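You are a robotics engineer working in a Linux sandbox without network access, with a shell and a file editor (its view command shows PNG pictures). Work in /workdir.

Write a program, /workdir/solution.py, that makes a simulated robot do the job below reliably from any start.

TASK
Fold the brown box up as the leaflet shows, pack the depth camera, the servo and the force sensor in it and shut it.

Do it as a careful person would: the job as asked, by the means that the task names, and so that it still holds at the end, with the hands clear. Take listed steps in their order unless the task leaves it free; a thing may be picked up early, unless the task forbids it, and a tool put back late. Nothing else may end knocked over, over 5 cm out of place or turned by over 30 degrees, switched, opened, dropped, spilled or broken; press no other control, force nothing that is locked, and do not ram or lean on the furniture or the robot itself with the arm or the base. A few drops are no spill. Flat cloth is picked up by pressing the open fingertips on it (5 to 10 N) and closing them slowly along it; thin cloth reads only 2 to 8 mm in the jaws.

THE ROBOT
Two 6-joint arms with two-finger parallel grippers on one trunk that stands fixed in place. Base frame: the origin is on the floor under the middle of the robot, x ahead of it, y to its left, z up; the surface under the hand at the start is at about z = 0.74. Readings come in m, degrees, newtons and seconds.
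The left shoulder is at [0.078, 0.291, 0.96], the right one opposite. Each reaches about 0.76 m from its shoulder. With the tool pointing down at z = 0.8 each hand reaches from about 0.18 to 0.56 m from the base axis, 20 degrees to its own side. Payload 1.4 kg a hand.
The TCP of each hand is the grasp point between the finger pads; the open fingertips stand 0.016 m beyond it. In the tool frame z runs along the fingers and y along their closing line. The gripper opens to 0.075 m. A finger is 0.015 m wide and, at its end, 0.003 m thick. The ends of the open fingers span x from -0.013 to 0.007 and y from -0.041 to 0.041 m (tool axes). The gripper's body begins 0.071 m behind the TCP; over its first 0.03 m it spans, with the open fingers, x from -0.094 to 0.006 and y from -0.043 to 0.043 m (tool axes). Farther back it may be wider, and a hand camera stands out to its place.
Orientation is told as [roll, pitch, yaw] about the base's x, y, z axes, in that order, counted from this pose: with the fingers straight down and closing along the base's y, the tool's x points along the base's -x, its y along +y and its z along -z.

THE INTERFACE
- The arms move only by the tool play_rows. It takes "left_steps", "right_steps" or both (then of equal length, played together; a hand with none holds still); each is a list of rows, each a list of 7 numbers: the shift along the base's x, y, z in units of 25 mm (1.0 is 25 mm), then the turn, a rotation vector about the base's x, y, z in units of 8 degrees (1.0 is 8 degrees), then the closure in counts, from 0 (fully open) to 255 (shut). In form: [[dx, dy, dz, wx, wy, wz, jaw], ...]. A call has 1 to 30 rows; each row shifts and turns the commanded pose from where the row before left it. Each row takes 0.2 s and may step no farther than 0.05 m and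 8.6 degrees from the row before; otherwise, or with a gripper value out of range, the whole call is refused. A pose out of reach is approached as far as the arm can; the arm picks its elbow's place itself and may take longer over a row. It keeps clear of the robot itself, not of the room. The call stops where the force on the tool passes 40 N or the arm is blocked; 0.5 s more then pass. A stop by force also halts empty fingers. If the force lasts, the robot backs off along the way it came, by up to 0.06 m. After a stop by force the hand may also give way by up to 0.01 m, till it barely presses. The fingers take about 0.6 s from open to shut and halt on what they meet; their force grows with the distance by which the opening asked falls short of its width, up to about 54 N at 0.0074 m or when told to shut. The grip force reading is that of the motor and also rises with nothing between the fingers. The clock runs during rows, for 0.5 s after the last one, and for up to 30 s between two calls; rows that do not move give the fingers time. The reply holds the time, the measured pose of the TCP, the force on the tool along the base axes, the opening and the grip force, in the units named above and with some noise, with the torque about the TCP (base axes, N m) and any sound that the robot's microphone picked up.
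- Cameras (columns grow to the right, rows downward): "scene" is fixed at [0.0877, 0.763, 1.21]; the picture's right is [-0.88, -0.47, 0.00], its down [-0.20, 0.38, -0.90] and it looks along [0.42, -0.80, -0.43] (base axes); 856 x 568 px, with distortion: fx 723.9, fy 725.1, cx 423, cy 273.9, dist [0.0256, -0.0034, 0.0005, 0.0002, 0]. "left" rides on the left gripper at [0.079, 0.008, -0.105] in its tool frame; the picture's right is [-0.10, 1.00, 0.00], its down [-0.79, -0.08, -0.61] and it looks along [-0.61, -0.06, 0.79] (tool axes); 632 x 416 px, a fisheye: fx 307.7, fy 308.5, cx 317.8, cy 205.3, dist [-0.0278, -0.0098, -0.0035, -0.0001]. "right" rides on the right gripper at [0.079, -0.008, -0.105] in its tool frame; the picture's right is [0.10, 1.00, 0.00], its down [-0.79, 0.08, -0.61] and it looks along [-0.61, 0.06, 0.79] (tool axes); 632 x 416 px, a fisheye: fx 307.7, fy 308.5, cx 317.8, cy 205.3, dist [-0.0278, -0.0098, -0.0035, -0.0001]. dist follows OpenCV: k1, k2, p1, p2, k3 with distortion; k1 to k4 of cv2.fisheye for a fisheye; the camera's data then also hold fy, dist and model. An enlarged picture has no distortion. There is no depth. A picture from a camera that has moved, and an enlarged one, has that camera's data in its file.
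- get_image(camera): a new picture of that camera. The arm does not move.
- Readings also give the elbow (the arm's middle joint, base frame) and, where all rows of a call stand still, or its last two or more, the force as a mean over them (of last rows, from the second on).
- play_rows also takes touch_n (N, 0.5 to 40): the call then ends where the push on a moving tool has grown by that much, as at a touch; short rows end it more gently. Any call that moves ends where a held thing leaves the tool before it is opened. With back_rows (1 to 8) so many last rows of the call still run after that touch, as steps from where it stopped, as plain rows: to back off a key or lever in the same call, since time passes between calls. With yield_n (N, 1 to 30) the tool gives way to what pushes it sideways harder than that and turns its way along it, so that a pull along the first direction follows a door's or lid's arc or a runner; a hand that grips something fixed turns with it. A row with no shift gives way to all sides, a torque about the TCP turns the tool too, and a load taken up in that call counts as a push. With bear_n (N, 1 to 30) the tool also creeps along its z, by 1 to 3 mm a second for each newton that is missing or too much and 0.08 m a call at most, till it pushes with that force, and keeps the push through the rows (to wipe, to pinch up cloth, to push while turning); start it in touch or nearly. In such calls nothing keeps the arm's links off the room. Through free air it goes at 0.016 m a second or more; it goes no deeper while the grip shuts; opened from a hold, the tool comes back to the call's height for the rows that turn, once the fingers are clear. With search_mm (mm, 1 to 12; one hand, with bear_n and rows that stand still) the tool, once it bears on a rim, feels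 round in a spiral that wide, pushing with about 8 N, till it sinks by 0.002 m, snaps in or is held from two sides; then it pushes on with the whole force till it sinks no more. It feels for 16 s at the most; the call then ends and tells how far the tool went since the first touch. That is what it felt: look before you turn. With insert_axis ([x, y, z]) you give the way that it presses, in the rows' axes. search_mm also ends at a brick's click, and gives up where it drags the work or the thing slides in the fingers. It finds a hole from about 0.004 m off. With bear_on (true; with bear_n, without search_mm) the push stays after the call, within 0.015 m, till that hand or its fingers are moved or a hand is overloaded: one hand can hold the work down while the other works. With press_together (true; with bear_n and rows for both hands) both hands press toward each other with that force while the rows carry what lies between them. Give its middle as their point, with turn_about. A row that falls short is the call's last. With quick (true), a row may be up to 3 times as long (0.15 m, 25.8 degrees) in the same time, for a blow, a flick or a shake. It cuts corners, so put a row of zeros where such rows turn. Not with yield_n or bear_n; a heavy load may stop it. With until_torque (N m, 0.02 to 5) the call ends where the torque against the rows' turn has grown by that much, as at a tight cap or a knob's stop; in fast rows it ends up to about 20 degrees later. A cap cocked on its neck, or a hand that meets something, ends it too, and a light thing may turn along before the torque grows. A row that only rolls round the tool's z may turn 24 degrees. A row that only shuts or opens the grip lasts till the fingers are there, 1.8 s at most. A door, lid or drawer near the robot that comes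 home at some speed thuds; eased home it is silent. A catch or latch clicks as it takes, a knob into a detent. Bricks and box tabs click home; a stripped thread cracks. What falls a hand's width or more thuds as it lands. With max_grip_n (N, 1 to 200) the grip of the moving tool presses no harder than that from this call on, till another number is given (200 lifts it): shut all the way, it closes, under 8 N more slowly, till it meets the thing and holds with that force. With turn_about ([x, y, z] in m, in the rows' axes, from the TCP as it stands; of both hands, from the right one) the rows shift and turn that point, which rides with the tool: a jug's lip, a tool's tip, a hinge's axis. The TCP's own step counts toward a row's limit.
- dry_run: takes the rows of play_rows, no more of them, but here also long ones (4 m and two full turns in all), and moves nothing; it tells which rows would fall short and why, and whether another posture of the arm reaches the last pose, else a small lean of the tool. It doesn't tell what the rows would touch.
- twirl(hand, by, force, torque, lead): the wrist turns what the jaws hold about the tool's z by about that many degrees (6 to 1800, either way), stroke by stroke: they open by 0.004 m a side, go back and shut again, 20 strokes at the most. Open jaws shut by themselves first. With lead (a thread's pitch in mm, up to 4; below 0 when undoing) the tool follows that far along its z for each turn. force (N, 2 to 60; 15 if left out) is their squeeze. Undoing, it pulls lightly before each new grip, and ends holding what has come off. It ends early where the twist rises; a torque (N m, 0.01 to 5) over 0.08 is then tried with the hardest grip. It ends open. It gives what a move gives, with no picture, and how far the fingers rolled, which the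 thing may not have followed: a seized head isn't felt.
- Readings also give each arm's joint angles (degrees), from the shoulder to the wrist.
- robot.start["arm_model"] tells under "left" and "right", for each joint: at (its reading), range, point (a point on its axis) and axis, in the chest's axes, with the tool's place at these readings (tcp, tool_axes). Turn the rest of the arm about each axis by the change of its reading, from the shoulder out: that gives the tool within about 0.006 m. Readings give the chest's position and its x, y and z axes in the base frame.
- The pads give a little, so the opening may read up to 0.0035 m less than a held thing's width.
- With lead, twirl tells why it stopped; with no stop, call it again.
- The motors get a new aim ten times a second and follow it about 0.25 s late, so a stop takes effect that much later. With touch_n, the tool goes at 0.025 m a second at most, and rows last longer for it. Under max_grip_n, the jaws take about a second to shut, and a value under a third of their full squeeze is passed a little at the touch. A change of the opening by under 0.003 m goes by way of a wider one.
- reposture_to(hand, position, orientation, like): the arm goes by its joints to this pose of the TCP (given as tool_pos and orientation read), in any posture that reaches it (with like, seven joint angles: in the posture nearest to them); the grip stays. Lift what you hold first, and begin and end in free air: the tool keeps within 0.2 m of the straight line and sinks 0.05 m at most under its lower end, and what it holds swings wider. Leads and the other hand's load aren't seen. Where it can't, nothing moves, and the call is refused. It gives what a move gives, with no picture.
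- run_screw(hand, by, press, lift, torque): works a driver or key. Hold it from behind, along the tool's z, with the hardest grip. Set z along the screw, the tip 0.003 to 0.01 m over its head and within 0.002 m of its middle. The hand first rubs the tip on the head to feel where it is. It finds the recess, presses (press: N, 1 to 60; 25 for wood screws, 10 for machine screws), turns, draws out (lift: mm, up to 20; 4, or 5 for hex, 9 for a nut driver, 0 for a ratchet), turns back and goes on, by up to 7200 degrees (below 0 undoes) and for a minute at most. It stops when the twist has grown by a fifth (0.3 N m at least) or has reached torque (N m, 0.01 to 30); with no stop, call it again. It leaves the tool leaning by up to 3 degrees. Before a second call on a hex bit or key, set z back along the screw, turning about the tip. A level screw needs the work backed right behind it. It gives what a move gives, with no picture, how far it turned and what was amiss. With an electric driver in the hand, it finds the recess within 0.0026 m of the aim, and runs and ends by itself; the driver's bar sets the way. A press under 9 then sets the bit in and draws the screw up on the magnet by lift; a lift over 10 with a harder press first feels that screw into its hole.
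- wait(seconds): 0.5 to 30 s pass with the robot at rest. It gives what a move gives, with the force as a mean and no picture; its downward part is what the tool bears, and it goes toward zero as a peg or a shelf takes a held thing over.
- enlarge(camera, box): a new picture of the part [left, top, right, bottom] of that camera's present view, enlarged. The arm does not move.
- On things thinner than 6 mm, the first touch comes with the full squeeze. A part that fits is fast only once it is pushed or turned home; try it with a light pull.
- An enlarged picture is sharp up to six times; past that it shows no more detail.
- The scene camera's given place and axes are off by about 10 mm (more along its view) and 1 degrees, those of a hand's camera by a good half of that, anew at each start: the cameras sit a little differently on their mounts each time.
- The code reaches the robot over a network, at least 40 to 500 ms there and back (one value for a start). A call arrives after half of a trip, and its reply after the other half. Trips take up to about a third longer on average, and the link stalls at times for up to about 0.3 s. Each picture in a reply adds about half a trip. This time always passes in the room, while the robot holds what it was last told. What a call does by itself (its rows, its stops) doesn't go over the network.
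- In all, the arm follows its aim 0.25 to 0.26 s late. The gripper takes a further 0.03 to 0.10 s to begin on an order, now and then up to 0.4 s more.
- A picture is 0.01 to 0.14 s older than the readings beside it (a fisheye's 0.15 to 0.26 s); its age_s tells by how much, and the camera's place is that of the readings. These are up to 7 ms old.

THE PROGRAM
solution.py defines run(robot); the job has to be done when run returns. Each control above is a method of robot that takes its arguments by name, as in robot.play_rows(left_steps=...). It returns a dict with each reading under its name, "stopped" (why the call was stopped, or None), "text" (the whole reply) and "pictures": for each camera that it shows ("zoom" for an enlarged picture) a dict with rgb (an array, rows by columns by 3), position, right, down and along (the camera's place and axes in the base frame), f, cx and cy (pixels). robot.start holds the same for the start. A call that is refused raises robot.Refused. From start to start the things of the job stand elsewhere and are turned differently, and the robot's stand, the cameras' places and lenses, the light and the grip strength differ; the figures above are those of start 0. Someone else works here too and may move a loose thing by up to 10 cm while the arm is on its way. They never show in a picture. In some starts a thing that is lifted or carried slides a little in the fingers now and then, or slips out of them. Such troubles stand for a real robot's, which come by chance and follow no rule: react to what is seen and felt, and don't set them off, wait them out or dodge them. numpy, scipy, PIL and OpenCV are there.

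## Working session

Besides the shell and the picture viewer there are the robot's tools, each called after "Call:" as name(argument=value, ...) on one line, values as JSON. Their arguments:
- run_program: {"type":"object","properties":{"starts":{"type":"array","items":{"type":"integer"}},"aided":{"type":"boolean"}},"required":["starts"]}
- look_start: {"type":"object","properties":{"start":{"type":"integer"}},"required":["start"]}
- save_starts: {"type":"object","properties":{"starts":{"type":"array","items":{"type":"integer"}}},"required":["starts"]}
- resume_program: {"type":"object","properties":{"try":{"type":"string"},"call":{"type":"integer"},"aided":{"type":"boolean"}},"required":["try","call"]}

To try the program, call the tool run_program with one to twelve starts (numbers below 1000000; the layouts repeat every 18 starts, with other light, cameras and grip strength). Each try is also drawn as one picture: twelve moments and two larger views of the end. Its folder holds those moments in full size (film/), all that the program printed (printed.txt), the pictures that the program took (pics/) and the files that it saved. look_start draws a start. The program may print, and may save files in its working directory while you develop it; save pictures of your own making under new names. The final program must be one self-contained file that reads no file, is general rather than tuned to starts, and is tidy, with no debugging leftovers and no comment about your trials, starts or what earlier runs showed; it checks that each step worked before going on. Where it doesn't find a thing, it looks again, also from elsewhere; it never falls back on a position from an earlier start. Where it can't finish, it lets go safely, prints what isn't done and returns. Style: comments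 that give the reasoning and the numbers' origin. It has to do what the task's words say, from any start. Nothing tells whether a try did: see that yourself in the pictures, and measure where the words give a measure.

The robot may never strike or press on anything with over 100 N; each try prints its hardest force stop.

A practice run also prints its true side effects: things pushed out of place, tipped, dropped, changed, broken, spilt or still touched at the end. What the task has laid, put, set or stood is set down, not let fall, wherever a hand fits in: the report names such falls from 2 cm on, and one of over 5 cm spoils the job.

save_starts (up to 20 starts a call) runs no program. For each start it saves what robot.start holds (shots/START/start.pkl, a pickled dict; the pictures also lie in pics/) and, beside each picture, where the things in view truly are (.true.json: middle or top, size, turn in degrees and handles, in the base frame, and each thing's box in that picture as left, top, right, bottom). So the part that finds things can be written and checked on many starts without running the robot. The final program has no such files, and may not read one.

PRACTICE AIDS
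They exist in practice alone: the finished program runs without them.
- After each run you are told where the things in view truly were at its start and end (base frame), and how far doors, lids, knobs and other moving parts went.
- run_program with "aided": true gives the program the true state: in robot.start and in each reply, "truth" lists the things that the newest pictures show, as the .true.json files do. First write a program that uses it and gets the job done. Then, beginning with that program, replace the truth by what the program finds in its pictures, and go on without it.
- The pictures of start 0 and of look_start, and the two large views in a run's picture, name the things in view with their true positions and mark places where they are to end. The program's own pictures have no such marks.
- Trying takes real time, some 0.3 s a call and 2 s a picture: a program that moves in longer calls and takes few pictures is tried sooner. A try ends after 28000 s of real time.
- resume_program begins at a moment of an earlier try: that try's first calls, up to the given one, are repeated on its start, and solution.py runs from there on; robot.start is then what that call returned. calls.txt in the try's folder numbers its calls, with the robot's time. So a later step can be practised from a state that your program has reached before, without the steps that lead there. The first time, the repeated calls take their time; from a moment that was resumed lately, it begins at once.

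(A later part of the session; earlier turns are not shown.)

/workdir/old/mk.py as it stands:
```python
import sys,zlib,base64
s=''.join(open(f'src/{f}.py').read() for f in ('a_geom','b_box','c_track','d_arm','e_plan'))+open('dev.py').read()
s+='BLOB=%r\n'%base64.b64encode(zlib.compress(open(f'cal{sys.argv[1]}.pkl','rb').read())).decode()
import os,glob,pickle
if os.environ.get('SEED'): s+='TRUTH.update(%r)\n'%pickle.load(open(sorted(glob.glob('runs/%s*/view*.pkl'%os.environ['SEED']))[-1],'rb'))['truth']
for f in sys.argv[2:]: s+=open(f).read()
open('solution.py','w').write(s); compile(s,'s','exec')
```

```bash
cd /workdir && cat src/g_work.py src/h_carry.py
```

```text
# ---------------------------------------------------------------- getting about
class Worker(Rig):
    """The robot, with what it knows of the table: it looks, and takes its hands to their work."""

    def __init__(self, robot, start):
        super().__init__(robot, start)
        self.casts = {}
        self.leaflet, self.edge = np.zeros((0, 3)), None
        self.things = {}               # name: x, y, yaw as last seen

    @property
    def box(self):
        return self.tracker.shape()

    def angle(self, name):
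        return self.box.angle[PANELS[name].index]

    def other(self, arm):
        return self.arms[1 - arm.eye]

    def on_table(self, points):
        """How far (mm) points lie behind the table's edge."""
        return (points[..., :2] @ self.edge[0] - self.edge[1]) / MM

    # ---- looking

    def view(self, arm):
        self.rest()
        return View(arm.eye, self.picture(arm), arm.q, self.casts[arm.eye])

    def tour(self, poses, middle=(0, 0)):
        """Pictures from poses (x, y, z, yaw, lean) of the left hand and the mirrored ones of the right."""
        shots = []
        for x, y, z, yaw, lean in poses:
            aims = [Aim([middle[0] + x, middle[1] + y * arm.side, z],
                        turn(X, -lean * arm.side) @ turn(Z, yaw * arm.side) @ DOWN, OPEN) for arm in self.arms]
            self.play({arm: joint_line([arm.q, loose_joints(arm, aim)], OPEN) for arm, aim in zip(self.arms, aims)})
            self.wait(0.7)
            shots += [(arm.eye, self.picture(arm), arm.q) for arm in self.arms]
        return shots

    def overview(self):
        """Views of the whole table from high above it."""
        shots = self.tour([(0.32, 0.24, 1.02, 0, 0), (0.34, 0.27, 1.0, 80, 0), (0.4, 0.24, 1.0, -45, 0),
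                           (0.4, 0.18, 0.98, -90, 0)])
        for eye in (0, 1):
            self.casts.setdefault(eye, tint([shot[1] for shot in shots[eye::2]]))
        return [View(*shot, self.casts[shot[0]]) for shot in shots]

    def locate_box(self, views):
        tracker = self.tracker
        place = Map(tracker, views, cell=6 * MM).find_box(tracker.x[tracker.BOX])
        if place is None:
            raise Trouble('the box is not to be seen')
        tracker.x[tracker.PLACE] = place
        tracker.loosen()

    def survey(self):
        """Finds all that is on the table. The flat blank serves as a target to calibrate the arms on."""
        views = self.overview()
        self.locate_box(views)
        middle = np.clip(self.box.point('base', [0, 55, 0])[:2], [0.38, -0.1], [0.48, 0.1])
        low = [(-0.03, 0.15, 0.9, -90, 20), (-0.06, 0.13, 0.84, -10, 30), (-0.05, 0.19, 0.86, 70, 0), (-0.06, 0.2, 0.95, 0, 0)]
        views += [View(*shot, self.casts[shot[0]]) for shot in self.tour(low, middle)]
        for eye in (0, 1):
            self.tracker.see_fingers(views[eye::2])
        if sum(self.tracker.follow(view) for view in views) < len(views) / 2:
            raise Trouble('the blank does not look as it should')
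        table = Map(self.tracker, views)
        self.leaflet, self.edge = table.find_leaflet(), table.find_edge()
        self.note_things(table)

    def note_things(self, table):
        places = {name: table.find_thing(name) for name in THINGS}
        self.things = {name: place for name, place in places.items() if place is not None}

    def look_round(self):
        """Finds the box and the things anew, after something was not as expected."""
        self.park(*self.arms)
        views = self.overview()
        self.locate_box(views)
        for name in list(PANELS)[1:]:
            if self.angle(name) > 5 and name != 'top':
                self.tracker.guess(name, self.angle(name), max(8, self.tracker.spread(name)))
        if not any([self.tracker.follow(view) for view in views[::-1]]):
            raise Trouble('the box does not look as it should')
        self.note_things(Map(self.tracker, views))

    def look(self, arm, guesses=()):
        """Brings the box up to date from where a hand is. guesses: (crease, its likely angle, give or take)."""
        for guess in guesses:
            self.tracker.guess(*guess)
        self.tracker.loosen()
        if not self.tracker.follow(self.view(arm)):
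            raise Trouble('the box is not as it was expected')

    # ---- finding room

    def obstacles(self, touched=()):
        """Points on all that stands up from the table, but for what is to be touched."""
        box = box_points(self.box, touched)
        things = [thing_points(name, place) for name, place in self.things.items() if name not in touched]
        return np.vstack([box[box[:, 2] > TABLE + 8 * MM], self.leaflet, *things])

    def clearance(self, arm, q, gap, points, balls):
        """The least room (mm) that a posture leaves to points, to balls, to the table and to the trunk."""
        p, R = arm.pose(q)
        own = arm_balls(arm, q)
        return min(hand_distance(p, R, gap, points).min(initial=99), apart((own[0][5:], own[1][5:]), (points, 0)) + 10,
                   (hand_corners(p, R, gap)[:, 2].min() - TABLE) / MM - CARD, apart(own, balls) - 3, 10 + off_trunk(p, R) / 2)

    @staticmethod
    def postures(arm, aims):
        """Joint angles for the aims, or None if a joint would come within 2 degrees of its limit."""
        postures = [home_joints(arm, aims[0])]
        for aim in aims:
            postures.append(arm.joints(aim, postures[-1]))
            if arm.chain.ease(postures[-1]) < 2 or arm.chain.margin(postures[-1] + arm.strain(postures[-1], aim)) < 1:
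                return None
        return postures[1:]

    def choose(self, plan, options, touched=(), busy=NO_BALLS):
        """The best of options (cost, arm, settings) for plan(box, *settings), which gives aims.
        Joints near their limits and less than 10 mm of room add to the cost."""
        box, points, best = self.box, self.obstacles(touched), (40, None)
        for cost, arm, settings in sorted(options, key=lambda option: option[0]):
            if cost >= best[0]:
                break
            aims = plan(box, *settings)
            aims = aims[:-1:len(aims) // 8 + 1] + aims[-1:]
            postures = self.postures(arm, aims)
            if postures:
                margin = min(map(arm.chain.ease, postures))
                room = min(self.clearance(arm, q, aim.gap, points, busy) for q, aim in zip(postures, aims))
                cost += 0.6 * max(0, 12 - margin) + 1.5 * max(0, 10 - room)
                if cost < best[0]:
                    best = cost, Action(arm, plan, settings, postures)
                    self.rated = cost, margin, room
        if best[1] is None:
            raise OutOfReach('no posture reaches the work')
        return best[1]

    def route(self, arm, aim):
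        """The shortest of a few ways to an aim that keeps clear of everything."""
        here, goal = Aim(*arm.pose(), aim.gap), loose_joints(arm, aim)
        points, balls = self.obstacles(), arm_balls(self.other(arm), self.other(arm).q)
        stops = [[]]
        for height in (0.83, 0.88, 0.97):
            ups = [loose_joints(arm, end.moved(Z * max(0, height - end.p[2]) * part), q)
                   for end, q, part in ((here, arm.q, 0.5), (here, arm.q, 1), (aim, goal, 1), (aim, goal, 0.5))]
            aside = loose_joints(arm, self.parking(arm))
            stops += [ups, ups[:2] + [np.r_[aside[:5], q[5]] for q in (arm.q, goal)] + ups[2:]]

        def room(q):
            return min(self.clearance(arm, q, aim.gap, points, balls), (arm.pose(q)[0][2] - TIP - TABLE) / MM)

        def cost(way):
            return len(way) + 8 * max(0, enough - min(room(q) for q, _ in way))

        enough = min(10, room(arm.q) - 1, room(goal) - 1)
        return min((joint_line([arm.q, *between, goal], aim.gap) for between in stops), key=cost)

    def travel(self, arm, aim):
        self.ease_off(arm)
        arm.lead = np.zeros(6)
        if not self.play({arm: self.route(arm, aim)}):
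            raise Trouble(f'the {arm.name} arm was held up on its way')

    def ease_off(self, arm):
        """Takes a pressing hand off the box without dragging it."""
        if arm.pressing:
            arm.pressing, arm.spots = False, None
            here = Aim(*arm.pose(), arm.told_gap)
            self.play({arm: [(arm.q, here.gap), (loose_joints(arm, here.moved(Z * 0.03), arm.q), here.gap)]}, step=15)

    @staticmethod
    def parking(arm):
        return Aim([0.25, 0.42 * arm.side, 0.98], DOWN, OPEN)

    def park(self, *arms):
        for arm in arms:
            if norm(arm.pose()[0] - self.parking(arm).p) > 0.04:
                self.travel(arm, self.parking(arm).slack(arm.told_gap))

    def begin(self, action):
        """Takes the hand to the action's first aim, looks at the box from there, and gives the aims
        for the box as seen: what is left of the arm's errors is the same in the look and in the work."""
        arm = action.arm
        for _ in range(2):
            first = action.aims(self.box)[0]
            self.travel(arm, first)
            self.look(arm)
            aims = action.aims(self.box)
            if norm(aims[0].p - first.p) < 0.015:
                self.settle(arm, aims[0])
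                return aims
        raise Trouble('the box was moved')

    def alone(self, plan, options, touched=()):
        """Chooses and begins an action that needs only one hand."""
        action = self.choose(plan, options, touched)
        self.park(self.other(action.arm))
        return action, self.begin(action)

    def hold_down(self, action, spots, press):
        """The other hand pins the box to the table at one of spots, out of the action's way."""
        arm, busy = self.other(action.arm), action.balls()
        if arm.pressing and arm.spots == spots and apart(arm_balls(arm, arm.q), busy) > 15:
            return
        self.park(action.arm)

        def plan(box, spot, yaw, lean):
            at = box.point(spot[0], [*spot[1:], CARD])
            aim = tip_aim(at, leaning(arm, at, yaw, lean), 0, force=-press * Z)
            return [aim.slack().moved(Z * 0.05), aim]

        options = [(0.1 * lean + 0.01 * abs(yaw) + rank, arm, (spot, yaw, lean))
                   for rank, spot in enumerate(spots) for yaw in (0, 45, -45, 90, -90) for lean in (0, 15, 25)]
        aim = self.begin(self.choose(plan, options, [spot[0] for spot in spots], (busy[0], busy[1] + 0.008)))[1]
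        self.move(arm, aim.slack().moved(-Z * 2 * MM), step=12)
        self.bear(arm, aim)
        arm.pressing, arm.spots = True, spots


# ---------------------------------------------------------------- moving the things and the blank
def laid(points, place):
    """2-D points of the flat blank, or of a thing, when it lies at place (x, y, yaw)."""
    return points[:, :2] @ rot(Z * place[2])[:2, :2].T + place[:2]


class Packer(Worker):
    GRIP = 30          # N: ample for things of 0.1 kg, and gentle on them

    def work_place(self):
        """Where the blank is best worked on: straight across the robot, where both arms reach all
        its creases, as far as the table's edge and the leaflet allow."""
        now = self.tracker.x[Tracker.PLACE]
        ideal = np.array([0.41, -0.07 * np.sign(np.cos(now[2])), np.rint(now[2] / np.pi) * np.pi])
        borne = np.array(mirrored([(92, -120), (92, 69), (87, 242)])) * MM       # what is pressed on
        foot = self.leaflet[self.leaflet[:, 2] < TABLE + 0.01, :2]

        def cost(off):
            room = norm(laid(RIM_AT, ideal + off)[:, None] - foot).min(initial=1) / MM
            return (((off / [0.03, 0.06, 0.25]) ** 2).sum() + max(0, 30 - room) / 3
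                    + max(0, 12 - self.on_table(laid(borne, ideal + off)).min()) / 3)

        return ideal + min(np.mgrid[-0.05:0.11:17j, -0.14:0.14:15j, -0.8:0.8:21j].reshape(3, -1).T, key=cost)

    def drag_way(self):
        """The blank's places on its way to the work place. It is drawn off the leaflet before it turns."""
        now, part = self.tracker.x[Tracker.PLACE], np.linspace(0, 1, 9)[:, None]
        return now + (self.place - now) * part ** [0.7 if self.place[0] < now[0] else 1.3, 1, 1.2]

    def off_place(self):
        """How far (mm) the box's ends are from where they are to be."""
        ends = np.array([(0, -0.1), (0, 0.2)])
        return norm(laid(ends, self.place) - laid(ends, self.tracker.x[Tracker.PLACE])).max() / MM

    def drag(self):
        """Slides the box to its work place under the fingertips of both hands, which grip the
        card about three times as well as the card grips the table."""
        press, box, ways = 12, self.box, {}
        spots = np.array([(0, -95 if self.angle('front') < 5 else 0), (0, 180)]) * MM
        places = self.drag_way()
        for arm, spot in zip(self.roles(), spots):
            path = np.array([[*laid(spot[None], place)[0], box.t[0][2] + CARD * MM] for place in places])
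            turns = np.degrees(places[:, 2] - places[4, 2])

            def plan(_, yaw, lean):
                return [tip_aim(at, turn(Z, by) @ leaning(arm, path[4], yaw, lean), 0) for at, by in zip(path, turns)]

            options = [(0.1 * abs(lean - 15) + 0.02 * abs(yaw), arm, (yaw, lean))
                       for yaw in (0, 45, -45, 90, -90) for lean in (0, 15, 25, 35)]
            ways[arm] = self.choose(plan, options).aims(box)
        self.park(self.roles()[0])
        for arm in self.roles()[::-1]:
            self.travel(arm, ways[arm][0].moved(Z * 0.05))
        self.look(arm)
        if norm(self.box.t[0] - box.t[0]) > 0.015:
            return
        self.play({arm: self.way(arm, [aims[0].moved(-Z * 2 * MM)]) for arm, aims in ways.items()}, step=12)
        for arm, aims in ways.items():
            arm.pressing = True
            self.bear(arm, aims[0].pushing(-press * Z))
            sunk, pull = Z * (arm.tip() - aims[0].at), 0.5 * press * unit(aims[-1].at - aims[0].at)
            stops = np.array([q for q, _ in self.way(arm, [aim.moved(sunk).pushing(pull - press * Z) for aim in aims])])
            ways[arm] = [(q, 0) for a, b in zip(stops, stops[1:]) for q in np.linspace(a, b, 4)[1:]]
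        self.play(ways)
        self.play({arm: [(arm.q, 0)] + self.way(arm, [Aim(*arm.pose(), 0).moved(Z * 0.06)]) for arm in ways}, step=15)
        for arm in ways:
            arm.pressing = False
            self.look(arm)

    def roles(self):
        """The arm on the side of the front wall, and the one on the side of the lid."""
        return self.arms if self.box.R[0][1, 1] < 0 else self.arms[::-1]

    def in_the_way(self, name, at):
        """Whether a thing at a point would be swept by the blank, or hinder the fingers round it."""
        room = np.array([norm(laid(EDGE_AT, place) - at[:2]).min() for place in self.drag_way()]) / MM - THINGS[name][0][0]
        return room[-1] < 35 or room[1:].min() < min(15, room[0]) or inside(
            laid(np.array(mirrored([(90, -160), (90, 270)])) * MM, self.place), at[:2])

    def set_aside(self, name):
        """Puts a thing on the nearest free spot that is within easy reach."""
        at = self.things[name]
        others = np.vstack([self.leaflet[:, :2]] + [place[:2] for other, place in self.things.items() if other != name])
        foot, spots = self.arms[int(at[1] < 0)].chain.point[0][:2], []
        for spot in sorted(np.mgrid[0.28:0.55:0.02, -0.5:0.51:0.02].reshape(2, -1).T, key=lambda spot: norm(spot - at[:2])):
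            if (len(spots) < 3 and norm(spot - foot) < 0.44 and self.on_table(spot) > 60
                    and norm(others - spot).min(initial=1) > 0.095
                    and not any(self.in_the_way(name, spot + off) for off in ring(15)[::12])):
                spots.append(spot)
        turns = np.radians([0, 40, -40, 80, -80])
        self.carry(name, [(abs(by), lambda box, spot=spot, by=by: np.r_[spot, box.t[0][2], self.things[name][2] + by])
                          for spot in spots for by in turns])

    def pack(self, name):
        """The camera lies along the back wall, the other two side by side before it: that leaves
        room for the fingers round each, and for the wings and the flap along the walls."""
        box = self.box
        if name == 'depth camera':
            u, v = 0, 33
        else:
            across = {other: box.local(np.r_[place[:2], TABLE])[0] for other, place in self.things.items()}
            mate = ({'servo', 'force sensor'} - {name}).pop()
            u, v = np.copysign(39, -across[mate] if self.packed(mate) else across[name] - across.get(mate, 0)), -13
        turns = np.radians(range(0, 360, 45 if name == 'force sensor' else 180))
        try:
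            self.carry(name, [(0, lambda box, by=by: np.r_[box.point('base', [u, v, CARD]), box.state[5] + by]) for by in turns])
        except OutOfReach:
            self.set_aside(name)

    def packed(self, name):
        """Whether a thing was last seen inside the walls, clear of the wings' and the flap's way."""
        return name in self.things and (np.abs(self.box.local(thing_points(name, self.things[name]))[:, :2] - [0, 2]) < [80, 56]).all()

    def see_thing(self, view, name, near):
        """Notes where a view shows a thing, sought within 14 cm of a point."""
        place = Map(self.tracker, [view], near[:2], (0.14, 0.14), 2 * MM).find_thing(name)
        if place is None:
            self.things.pop(name, None)
            raise Trouble(f'the {name} is not where it was expected')
        self.things[name] = place

    def carry(self, name, goals):
        """Picks a thing up and sets it down at one of goals: (cost, function of the box that gives x, y, z, yaw)."""
        (long, wide), rough = THINGS[name][0], self.things[name]

        def plan(box, yaw, pitch, goal):
            place, to = self.things[name], goal(box)
            own = rough[2] + (place[2] - rough[2] + np.pi / 2) % np.pi - np.pi / 2
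            R = facing(rot(Z * own) @ turn(Z, yaw) @ Y, 1, 0, pitch)
            low = (6 + 6 * sind(abs(pitch))) * MM          # the fingertips stay above any card
            take = tip_aim(np.r_[place[:2], box.t[0][2] + low], R, min(OPEN, 2 * wide + 26))
            leave = tip_aim(to[:3] + Z * low, rot(Z * (to[3] - own)) @ R, 2 * wide + 9)
            return [take.slack(OPEN).moved(-R[:, 2] * 0.07), take, leave.moved(Z * 0.055), leave]

        yaws = [(0, yaw) for yaw in range(0, 360, 30)] if long == wide else [
            (0.4 * abs(off), side + off) for side in (0, 180) for off in (0, 15, -15)]
        if name == 'servo':
            yaws += [(cost + 12, yaw + 90) for cost, yaw in yaws]
        arm = self.arms[int(rough[1] < 0)]
        action = self.choose(plan, [(cost + extra + 0.15 * abs(pitch), arm, (yaw, pitch, goal)) for cost, yaw in yaws
                                    for pitch in (0, 15, 30, 40, 47, -15, -30) for extra, goal in goals], [name])
        self.park(self.other(arm))
        self.travel(arm, action.aims(self.box)[0])
        view = self.view(arm)
        self.see_thing(view, name, rough)
        if norm(self.things[name][:2] - rough[:2]) > 0.025:
            return
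        hover, take, over, leave = action.aims(self.box)
        way = self.carry_way(arm, name, take, leave)
        self.settle(arm, hover, 1.5)
        if not self.move(arm, take, step=10, touch_n=15):
            self.move(arm, hover)
            raise Trouble(f'the fingers met something on their way to the {name}')
        self.jaws(arm, 0, max_grip_n=self.GRIP)
        held = 1.2 * wide < arm.gap < 62 and self.play({arm: way}, step=20) and arm.gap > 1.2 * wide
        if held:
            # The box may have been moved meanwhile; if it can't be seen past the thing, it is taken to be where it was.
            self.tracker.loosen()
            self.tracker.follow(self.view(arm))
            over, leave = action.aims(self.box)[2:]
            self.settle(arm, leave.slack(0).moved(Z * (arm.pose()[0][2] - leave.p[2])), 1.5)
            self.move(arm, leave.slack(0).moved(-Z * 2 * MM), step=10, touch_n=12)
        elif arm.gap > 1.2 * wide:
            self.move(arm, Aim(*arm.pose(), 0).moved(Z * (take.p[2] - arm.pose()[0][2])), step=10, touch_n=12)
        here = Aim(*arm.pose(), min(OPEN, arm.gap + 11))
        self.jaws(arm, here.gap)
        self.play({arm: [(loose_joints(arm, here.moved(Z * up), arm.q), gap)
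                         for up, gap in ((0.025, here.gap), (0.05, here.gap), (0.09, OPEN))]}, step=15)
        view = self.view(arm)
        self.tracker.loosen()
        self.tracker.follow(view)
        self.see_thing(view, name, here.p)

    def carry_way(self, arm, name, take, leave):
        """A way for a held thing that stays as low as it can and over the table, in case it
        slips: straight, or round either end of the raised lid."""
        box, points, balls = self.box, self.obstacles([name]), arm_balls(self.other(arm), self.other(arm).q)
        first = arm.joints(take, home_joints(arm, take))
        reach = np.array(THINGS[name][0]) * MM + 0.012
        own = rot(Z * self.things[name][2])
        whole = np.degrees(rotvec(leave.R @ take.R.T)[2])
        # Beside the lid the hand is narrowest with its jaws closing across the box.
        narrow = np.degrees(box.state[5] - np.arctan2(take.R[1, 1], take.R[0, 1]))
        narrow = (narrow - whole / 2 + 90) % 180 - 90 + whole / 2
        start, end = box.local(take.at)[1], box.local(leave.at)[1]
        best = np.inf, None
        for u in (0, 150, -150):
            corners = [np.r_[box.point('base', [u, v, 0])[:2], narrow] for v in (min(start, 200), end) if u]
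            corners = [np.r_[take.at[:2], 0], *corners, np.r_[leave.at[:2], whole]]
            stops = [corners[0]] + [stop for a, b in zip(corners, corners[1:])
                                    for stop in np.linspace(a, b, int(norm((b - a) / [0.02, 0.02, 12])) + 2)[1:]]
            q, lifts, aims, cost = first, [], [], 0
            for x, y, by in stops:
                aims.append(tip_aim(np.array([x, y, take.at[2]]), turn(Z, by) @ take.R, leave.gap))
                under = (np.abs((points - aims[-1].at) @ turn(Z, by) @ own)[:, :2] < reach).all(1)
                lift = points[under, 2].max(initial=TABLE + 4 * MM) - TABLE + 0.01
                for lift in np.arange(lift, lift + 0.2, 0.02):
                    q = loose_joints(arm, aims[-1].moved(Z * lift), q)
                    if self.clearance(arm, q, leave.gap, points, balls) > 3:
                        break
                lifts.append(lift)
                cost += 0.02 + lift + 0.3 * (self.on_table(np.array([x, y])) < 15)
            if cost < best[0]:
                best = cost, [aim.moved(Z * max(lifts[max(0, k - 1):k + 2])) for k, aim in enumerate(aims)]
        way = [(first + arm.lead, 0)]
        for aim in best[1]:
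            way.append((loose_joints(arm, aim, way[-1][0]), 0))
        return way
```

```bash
cd /workdir && cat dev.py mk.py x/3.py sm lg
```

```text
# ======== development helpers (not part of the final program)
import pickle,zlib,base64,sys,time,traceback
LOG=open('log.txt','w'); TRUTH={}; DEV=dict(clock=0,n=0,job=None)
NAMES={'front wall':'front','wall top':'top','inner wall':'inner','back wall':'back','lid':'lid','lid flap':'flap'}
for _s,_n in ((1,'right'),(-1,'left')):
    for _a,_b in (('side','side'),('front ear','front ear'),('back ear','back ear'),('lid wing','wing')): NAMES[_n+' '+_a]=(_b,_s)
def _r(x):
    if isinstance(x,(float,np.floating)): return '%g'%round(float(x),1)
    if isinstance(x,(tuple,list,np.ndarray)): return '['+' '.join(_r(y) for y in x)+']'
    return getattr(x,'name',None) or ('f' if callable(x) else str(x))
def log(*a): print('%4d'%DEV['clock'],*[_r(x) for x in a],file=LOG,flush=True)
def tag(n): return n[:2] if isinstance(n,str) else ''.join(w[0] for w in n[0].split())+'+-'[n[1]<0]
def wrap(cls,name):
    def deco(f):
        old=getattr(cls,name); setattr(cls,name,lambda self,*a,**k:f(old,self,*a,**k))
    return deco
def true_angles(): return ' '.join('%s=%.0f'%(tag(n),TRUTH[k]['now']) for k,n in NAMES.items() if k in TRUTH and abs(TRUTH[k]['now']-TRUTH[k].get('was',0))>1.5)
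@wrap(Rig,'take')
def _(old,self,reply):
    for t in TRUTH.values(): t['old']=1; t['was']=t.get('now')
    for t in reply.get('truth',[]):
        k=t['name'].replace('brown box ',''); TRUTH[k]=dict(t,old=0,was=TRUTH.get(k,{}).get('now',0))
    if 'clock' not in reply: return reply
    DEV['clock']=reply['clock']; DEV['reply']=reply
    extra=[l[:200] for l in reply.get('text','').split('\n') if l and not l.startswith(('left_','right_','clock','chest','stops so far','stopped in','left joints allow','right joints allow','picture'))]
    if reply.get('stopped') or (extra and not reply.get('pictures')): log('TEXT',reply.get('stopped'),extra)
    return old(self,reply)
@wrap(Rig,'play')
def _(old,self,ways,*a,**k):
    r=old(self,ways,*a,**k); f=sys._getframe(2)
    while f.f_code.co_name in('move','jaws','<lambda>','_'): f=f.f_back
    log('   .',f.f_code.co_name,*[x for m in ways for x in (m.name[0],self.box.local(m.tip()).round(),m.force.round(),'g',m.gap,round(m.grip))],true_angles()); return r
@wrap(Rig,'picture')
def _(old,self,arm):
    reply=self.take(self.robot.get_image(camera=arm.name)); P=reply['pictures'][arm.name]; DEV['n']+=1; P['n']=DEV['n']; return P
@wrap(View,'__init__')
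def _(old,self,*a): old(self,*a); self.args=a
@wrap(Tracker,'follow')
def _(old,self,view):
    x,cov=self.x.copy(),self.cov.copy(); ok=old(self,view); y,keep,found,outer=self.last; n=view.args[1]['n']; S=Shape(y[self.BOX])
    pickle.dump(dict(args=view.args,x=x,cov=cov,truth=TRUTH),open('view%03d.pkl'%n,'wb')); s=''
    for k,nm in NAMES.items():
        a=S.angle[PANELS[nm].index]; t=TRUTH.get(k); c=self.crease(nm); off=t and not t['old'] and abs(t['now']-a)>3
        if off or np.sqrt(cov[c,c])>.06 or abs(y[c]-x[c])>.04: s+=' %s=%.0f'%(tag(nm),a)+('/%.0f%s'%(t['now'],'?'*t['old']+'!'*bool(off)) if t else '')
    b=TRUTH.get('brown box'); e=np.r_[(y[self.PLACE][:2]-b['centre'][:2])*1e3,(np.degrees(y[self.PLACE][2])-b['yaw']+180)%360-180].round() if b else ''
    log('  look',n,'LR'[view.eye],'%d/%d%s'%(found[outer].sum(),outer.sum(),'' if ok else ' FAIL'),(y[self.PLACE]*[1e3,1e3,57.3]).round(),e,s); return ok
@wrap(Map,'find_thing')
def _(old,self,name):
    p=old(self,name); t=TRUTH.get(name)
    if len(self.views)==1: pickle.dump(dict(args=self.views[0].args,x=DEV['job'].tracker.x,cov=DEV['job'].tracker.cov,truth=TRUTH),open('view%03d.pkl'%self.views[0].args[1]['n'],'wb'))
    log('  thing',DEV['n'],name,'%.2f'%self.score,None if p is None else (p*[1e3,1e3,57.3]).round(),'' if p is None or not t else np.r_[(p[:2]-t['centre'][:2])*1e3,(np.degrees(p[2])-t['yaw']+90)%180-90].round()); return p
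@wrap(Worker,'choose')
def _(old,self,plan,*a,**k):
    t=time.process_time(); r=old(self,plan,*a,**k); log('  use',plan.__qualname__.split('.')[1],r.arm,r.settings,self.rated,'%.0fs'%(time.process_time()-t)); return r
for _n in 'survey drag set_aside pack bite push_ear square_side raise_front roll_over latch raise_back shut recover'.split():
    @wrap(Job,_n)
    def _(old,self,*a,**k):
        log(old.__name__.upper(),*a); save(self)
        try: return old(self,*a,**k)
        except Exception as e: log('TROUBLE',old.__name__,repr(e),[f.name for f in traceback.extract_tb(e.__traceback__) if f.name not in('_','<lambda>')][1:]); raise
KEEP='casts leaflet edge things place folding clicks'.split()
def save(job):
    T=job.tracker; pickle.dump(dict(stage=DEV['stage'],start=DEV['start'],x=T.x,cov=T.cov,unhidden={e:np.packbits(m>0,axis=1) for e,m in T.unhidden.items()},job={k:getattr(job,k) for k in KEEP if hasattr(job,k)},truth=TRUTH,arms=[(a.told_gap,a.pressing,a.spots) for a in job.arms],clock=DEV['clock']),open('state_%d.pkl'%DEV['clock'],'wb'))
def experiment(job): pass
def run(robot):
    if STATE:
        D=pickle.loads(zlib.decompress(base64.b64decode(STATE))); job=Job(robot,D['start']); T=job.tracker
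        T.x,T.cov,T.unhidden=D['x'],D['cov'],{e:np.float32(m if m.shape[1]>200 else np.unpackbits(m,axis=1)) for e,m in D['unhidden'].items()}; job.__dict__.update(D['job']); TRUTH.update(D['truth'])
        job.wait(.5)
        for a,d in zip(job.arms,D['arms']): a.told_gap,a.pressing,a.spots=(*d,None)[:3]; a.resync()
        start=D['start']
    else:
        job=Job(robot,robot.start); start=dict(robot.start,pictures={k:{a:b for a,b in P.items() if a!='rgb'} for k,P in robot.start['pictures'].items()})
    DEV['job']=job; names='lay_out sides ears front_wall inner_wall wings back_wall contents lid end'.split()
    try:
        DEV.update(stage=FIRST,start=start)
        if experiment(job): return
        for n in names[names.index(FIRST):]:
            T=job.tracker; log('STAGE',n,float(DEV['clock']))
            DEV.update(stage=n,start=start); save(job)
            if n==LAST: break
            getattr(job,n)()
            if n=='lay_out': log('PLACE',job.place*[1e3,1e3,57.3],'edge',job.edge[0]*100,job.edge[1]*1e3)
        if LAST=='end': job.let_go(); job.park(*job.arms); log('DONE')
    except Exception as e: log('EXC',getattr(job,'undone',''),repr(e),['%s:%d'%(f.name,f.lineno) for f in traceback.extract_tb(e.__traceback__) if f.name not in('_','<lambda>')][-4:])
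# mk.py final | mk.py [LAST] | mk.py LAST RUN_startN FIRST   (dev build; stops before stage LAST; resumes from saved state)
import sys,zlib,base64,glob,pickle,os
s=''.join(open(f).read() for f in sorted(glob.glob('src/*.py'))); a=sys.argv[1:]
if a[:1]!=['final']:
    st=None
    if len(a)>1:
        raw=open(f'runs/{a[1]}/state_{a[2]}.pkl','rb').read(); st=base64.b64encode(zlib.compress(raw)).decode(); c=pickle.loads(raw)['clock']
        print('resume call',[l.split()[0] for l in open(f'runs/{a[1]}/calls.txt') if l[0].isdigit() and float(l.split()[1])<=c+.12][-1])
    s+=open('dev.py').read()+'STATE,FIRST,LAST=%r,%r,%r\n'%(st,pickle.loads(raw).get('stage',a[2]) if st else 'lay_out',a[0] if a else 'end')
    if os.environ.get('X'): s+=open(os.environ['X']).read()
open('solution.py','w').write(s); compile(s,'s','exec')
class X3:
    def bite(self, name, to):
        """Bends a panel up from the table within one hand: one fingertip pins its parent, the
        other pad catches its edge, and the jaws close while the hand rolls inward. The opening
        limits how far in the fingertip can stand, so it takes two or three bites to reach to."""
        press, edge = 24, 'inner' if name == 'top' else name
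        length = PANELS[name].length + (PANELS['inner'].length if name == 'top' else 0)
        flat = self.bent(edge) < 9
        start, roll = -2.3 * flat, 29        # at first the outer tip is the card's thickness lower

        def inside_by():
            return min(OPEN - 6 - length * cosd(self.bent(edge)), length + 2)

        def plan(box, camera, pitch, along):
            crease, low = Crease(box, name), 1.5 + 6 * sind(abs(pitch))
            return [tip_aim(crease.point(-inside_by(), up, along), facing(crease.out, camera, -by, pitch), gap, -crease.out, -force * Z)
                    for up, by, gap, force in ((max(25, 12 + length * sind(self.bent(edge))), start, OPEN, 0),
                                               (low, start, OPEN, press), (low, roll, 60, press))]

        moving = [other for other, panel in PANELS.items() if PANELS[name].index in panel.line]
        room = 45 if name[0] == 'side' else 18
        # A finger that leans along the crease would reach a flat panel's edge only with its corner.
        options = [(cost + 0.02 * abs(along) + flat * max(0, abs(stance[1]) - 8), arm, (*stance, along))
                   for cost, arm, stance in stances(self.arms) for along in {0, room, -room}]
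        action, (_, down, _) = self.alone(plan, options, moving)
        arm, (camera, pitch, _), crease = action.arm, action.settings, Crease(self.box, name)
        before, reach = self.bent(edge), inside_by()

        def span(by):
            """The opening at which the outer pad lies on the panel, folded as far as goes with this roll."""
            fold = 80 + (to - 80) * by / roll
            return (CARD / 2 * (1 + cosd(fold)) + reach * sind(fold)) / sind(fold - by)

        def pinning(by, gap, force, torque=0.0):
            # The squeeze draws the inner fingertip toward the crease; the arm takes some of that over.
            return tip_aim(arm.tip(-crease.out), facing(crease.out, camera, -by, pitch), gap, -crease.out,
                           -force * (Z + 0.17 * crease.out), crease.axis * torque)

        self.move(arm, down.slack().moved(-Z * 2 * MM), step=15)
        down.torque = -0.3 * flat * crease.axis
        self.bear(arm, down)
        b0=np.array(TRUTH['brown box']['centre']); C=crease; a=arm; key=[k for k,n in NAMES.items() if n==name][0]
        def show(t):
            sh=(np.array(TRUTH['brown box']['centre'])-b0)@C.out/MM; p=(a.tip(-C.out)-C.at)/MM
            S.append('%s d%.0f f%.0f g%.0f/%.0f A%.0f'%(t,-(p@C.out-sh),a.force[2],a.gap,a.grip,TRUTH[key]['now']))
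        S=[]; show('%s %.0f'%(MODE,reach))
        self.move(arm,pinning(start,OPEN,press+arm.boost,-.2*flat),step=8)
        self.jaws(arm,0,max_grip_n=11 if flat else 7); self.wait(.5); show('shut')
        g0=arm.gap; reach=g0+1.5-length*cosd(before); h0=length*sind(before)
        def chord(by):
            s=(h0+reach*sind(by))/length
            return max(span(by),reach*cosd(by)+length*np.sqrt(max(0,1-s*s))-1.5-1.6-2.5*by/roll)
        for k in range(4):
            if MODE=='A':
                aim=pinning(roll*(k+1)/4,arm.gap,press+arm.boost,.1); aim.gap=0
                if before>45 or arm.gap<45: aim.gap=arm.told_gap=span(roll*(k+1)/4)
                self.move(arm,aim,step=8,swing=1.3,max_grip_n=(12,11,10,7)[k] if flat else 7)
            else:
                arm.told_gap=chord(roll*k/4)
                self.move(arm,*[pinning(by,chord(by),press+arm.boost,.1) for by in roll*(k+np.arange(1,7)/6)/4],max_grip_n=200)
            arm.boost += np.clip(0.6 * (press - arm.force[2]), -4, 4); show(k)
        folded = before > 20 and arm.gap < reach * cosd(roll) + length / 3
        if folded:
            self.move(arm, pinning(roll, span(roll), press + arm.boost, -0.1), step=3, max_grip_n=18); show('over')
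        self.wait(5.5 if folded else 3.5); show('held'); log('>',name,'; '.join(S))
        back = [pinning(roll, max(arm.gap + 4, 55), 15 + arm.boost), pinning(roll / 2, OPEN, 8), pinning(0, OPEN, 0)]
        self.move(arm, *back, back[-1].moved(Z * 0.06), step=12)
        self.look_across(arm, crease.out, [('top', 9, 3), ('inner', 8, 10)] if name == 'top' else [(name, before + 25, 35)])

Job.bite=X3.bite
def experiment(job):
    global MODE
    job.lay_out(); k=int(job.things['servo'][1]*1e4)
    for name in (('side',1),('side',-1),('wing',1),('wing',-1)):
        k+=1; MODE='AB'[k%2]
        for i in range(4):
            key=[k for k,n in NAMES.items() if n==name][0]
            if i: job.tracker.guess(name,TRUTH[key]['now'],1)
            if job.angle(name)>76: break
            try: job.bite(name,156)
            except Trouble as e: log('>',e)
    return 1
#!/usr/bin/env python3
# sm RUN : one compact line per action (last look of it), troubles
import sys,glob,re,os
for f in sorted(glob.glob(f'/workdir/runs/{sys.argv[1]}*/log.txt')):
    out=[];cur=None
    for l in open(f):
        w=l.split(); t=w[0]
        if not t.isdigit() or int(t)<int(os.environ.get('FROM',0)): continue
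        if w[1] in('TROUBLE','EXC','DONE'): out.append('\n  '+' '.join(w)[:150]+'\n'); cur=None
        elif w[1]=='TEXT':
            m=re.search(r'limit at (\d+) N|click|held thing|out of reach|meet|leant|blocked|thud|touch',l); out.append('<%s %s>'%(t,m.group(0) if m else l[10:90]))
        elif w[1].isupper() and w[1] not in('STAGE','PLACE'): out.append('| '+t+' '+w[1].lower()+''.join(x.strip('[]')[:2] for x in w[2:] if not x.isdigit() or len(x)<3)); out.append(''); cur=len(out)-1
        elif w[1]=='look' and cur is not None:
            a=[x for x in w[3:] if '=' in x and (x.endswith('!') or abs(float(re.split('[=/]',x)[1]))>4 or x[:2] in('s+','s-'))]
            def big(x):
                k,v=re.split('[=/]',x)[:2]; ch=abs(float(v)-last.get(k,0))>2.5; last[k]=float(v); return ch or x.endswith('!')
            if 'last' not in dir() or last.get('f')!=f: last={'f':f}
            a=[x for x in a if big(x)]
            if a: out[cur]=' '.join(a)
    print('==',f.split('/')[-2],' '.join(x for x in out if x))
#!/bin/bash
# lg RUN [lines] [width]   (V=1 shows play lines; FROM=clock)
for f in /workdir/runs/$1*/log.txt; do echo "== $f" | sed 's/.*runs.//'; awk -v a=${FROM:-0} -v b=${TO:-99999} '$1>=a && $1<=b' $f | if [ -n "$V" ]; then cat; else grep -v '   \.'; fi | cut -c1-${3:-170} | head -${2:-45}; done
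```

```bash
cd /workdir && grep -h -B4 -A1 'limit at' runs/055_*/log.txt | cut -c1-200 | head -50; grep -h '^ *[0-9]* >' runs/055_start6/log.txt | cut -c1-260 | head -14
```

```text
 564    . settle r [91 207 25] [-4 -1 2] g 74.9 0 
 567    . bite r [96 209 0] [-3 -2 13] g 74.5 0 
 569    . bear r [98 212 -2] [-5 -1 25] g 74.5 0 
 570    . bite r [99 214 -4] [-0 1 29] g 74.5 0 
 571 TEXT stopped in row 1 (right hand): the force on the tool passed its limit at 40 N (the readings are from after the stop); the commanded pose is now the measured one []
 571    . bite r [97 211 -0] [-1 0 29] g 67.3 0 
--
 254    . settle r [93 190 24] [-2 -1 0] g 75.1 0 
 255    . bite r [96 189 -0] [-4 -2 9] g 74.9 0 
 257    . bear r [99 191 -3] [-2 -1 24] g 74.9 0 
 258    . bite r [100 192 -5] [4 -0 28] g 74.8 0 
 259 TEXT stopped in row 1 (right hand): the force on the tool passed its limit at 40 N (the readings are from after the stop); the commanded pose is now the measured one []
 259    . bite r [97 190 -2] [1 -1 29] g 69 0 
--
 327    . bite r [93 190 0] [-1 -1 2] g 74.7 0 
 328    . bear r [91 190 -1] [0 -1 12] g 74.6 0 
 329    . bear r [97 192 -4] [4 0 23] g 74.8 0 
 331    . bite r [95 194 -4] [3 2 29] g 74.2 0 
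 332 TEXT stopped in row 1 (right hand): the force on the tool passed its limit at 40 N (the readings are from after the stop); the commanded pose is now the measured one []
 332    . bite r [95 192 -1] [0 0 29] g 63.3 0 
--
 358    . bite r [95 191 -1] [-1 0 4] g 74.7 0 
 359    . bear r [96 190 -2] [-8 -5 18] g 74.6 0 
 361    . bear r [100 192 -4] [-2 -2 27] g 74.8 0 
 362    . bite r [101 194 -6] [2 1 29] g 74.9 0 
 364 TEXT stopped in row 1 (right hand): the force on the tool passed its limit at 40 N (the readings are from after the stop); the commanded pose is now the measured one []
 364    . bite r [99 191 -2] [1 -0 30] g 64.3 2 
--
  99    . bite l [107 -3 1] [-1 1 4] g 74.9 0 
 100    . bear l [106 -4 -0] [-6 2 10] g 74.6 0 
 102    . bear l [109 -4 -2] [2 -1 22] g 74.6 0 
 103    . bite l [109 -5 -3] [1 -0 27] g 74.6 0 
 104 TEXT stopped in row 1 (left hand): the force on the tool passed its limit at 40 N (the readings are from after the stop); the commanded pose is now the measured one []
 104    . bite l [108 -3 -0] [-1 -1 28] g 72.1 2 
--
 132    . bite l [106 -1 1] [0 -0 1] g 74.8 0 
 133    . bear l [105 -0 -0] [-3 3 8] g 74.6 0 
 135    . bear l [108 0 -2] [1 -1 22] g 74.7 0 
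 136    . bite l [108 -1 -3] [2 -2 26] g 74.7 0 
 137 TEXT stopped in row 1 (left hand): the force on the tool passed its limit at 40 N (the readings are from after the stop); the commanded pose is now the measured one []
 137    . bite l [105 0 -0] [-1 -0 28] g 69.6 2 
--
 164    . settle l [107 0 25] [-1 1 2] g 75.2 0 
 166    . bite l [107 -2 0] [-2 -0 6] g 75.1 0 
 168    . bear l [109 -2 -2] [-2 1 24] g 75.2 0 
 169    . bite l [111 -4 -3] [1 -2 28] g 75.1 0 
 172 TEXT stopped in row 1 (left hand): the force on the tool passed its limit at 40 N (the readings are from after the stop); the commanded pose is now the measured one []
 172    . bite l [108 -2 -1] [-1 0 29] g 69.9 2 
 118 > [side 1] B 24 d20 f22 g75/0 A0; shut d21 f6 g72/2 A0; 0 d22 f27 g69/0 A0; 1 d23 f30 g67/0 A0; 2 d23 f27 g64/0 A0; 3 d23 f24 g61/0 A0; held d23 f24 g61/0 A0
 152 > [side 1] B 24 d21 f22 g75/0 A0; shut d24 f5 g74/0 A0; 0 d26 f22 g74/0 A0; 1 d26 f26 g69/0 A0; 2 d27 f27 g66/0 A0; 3 d28 f26 g67/0 A0; held d28 f25 g62/0 A0
 186 > [side 1] B 24 d20 f24 g75/0 A0; shut d20 f6 g71/1 A0; 0 d23 f24 g69/0 A0; 1 d24 f27 g67/0 A0; 2 d25 f26 g63/0 A0; 3 d26 f25 g61/0 A0; held d25 f25 g61/0 A0
 226 > [side 1] B 24 d21 f21 g74/0 A0; shut d22 f23 g68/9 A0; 0 d25 f23 g68/6 A13; 1 d26 f25 g66/10 A25; 2 d27 f25 g64/8 A37; 3 d26 f21 g57/0 A16; held d25 f22 g57/0 A16
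 265 > [side -1] A 24 d24 f22 g74/0 A0; shut d26 f24 g68/8 A0; 0 d29 f27 g68/12 A14; 1 d30 f24 g67/14 A27; 2 d26 f25 g52/0 A13; 3 d26 f24 g16/0 A13; held d24 f23 g0/0 A13
 308 > [side -1] A 25 d24 f20 g75/0 A13; shut d24 f23 g65/5 A13; 0 d27 f24 g63/3 A25; 1 d29 f24 g61/3 A37; 2 d30 f25 g59/4 A48; 3 d30 f25 g57/4 A59; held d30 f25 g56/5 A59
 352 > [side -1] A 31 d33 f23 g75/0 A31; shut d36 f24 g70/7 A31; 0 d35 f25 g38/1 A85; 1 d39 f28 g31/1 A104; 2 d39 f27 g26/1 A125; 3 d35 f24 g18/6 A138; over d35 f25 g18/5 A138; held d35 f26 g18/5 A138
 400 > [wing 1] B 32 d27 f24 g74/0 A0; shut d24 f28 g68/7 A0; 0 d24 f28 g64/0 A0; 1 d25 f30 g62/0 A0; 2 d27 f25 g59/0 A0; 3 d27 f21 g55/0 A0; held d27 f21 g55/0 A0
 441 > [wing 1] B 32 d28 f22 g75/0 A0; shut d26 f28 g65/7 A0; 0 d26 f27 g61/0 A1; 1 d27 f25 g59/0 A1; 2 d28 f24 g56/0 A1; 3 d29 f23 g56/0 A1; held d28 f22 g52/0 A1
 478 > [wing 1] B 32 d28 f26 g75/0 A1; shut d27 f28 g67/9 A1; 0 d29 f28 g66/4 A18; 1 d30 f29 g64/5 A33; 2 d30 f23 g61/7 A46; 3 d29 f21 g56/5 A59; held d30 f21 g56/4 A60
 522 > [wing 1] B 38 d35 f21 g75/0 A31; shut d36 f20 g57/6 A56; 0 d39 f26 g51/0 A74; 1 d40 f26 g47/0 A87; 2 d41 f26 g41/0 A102; 3 d41 f24 g35/0 A117; over d41 f24 g16/0 A159; held d41 f22 g12/0 A164
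 561 > [wing -1] A 32 d33 f26 g74/0 A0; shut d33 f27 g67/7 A1; 0 d37 f26 g66/9 A19; 1 d38 f25 g63/7 A34; 2 d33 f17 g56/7 A47; 3 d30 f18 g50/7 A54; held d30 f20 g50/7 A54
 567 > the box is not as it was expected
 604 > [wing -1] A 37 d34 f25 g75/0 A28; shut d27 f23 g56/10 A30; 0 d29 f22 g51/9 A43; 1 d27 f22 g45/6 A53; 2 d25 f17 g40/5 A60; 3 d27 f18 g36/5 A67; held d28 f20 g37/6 A67
```

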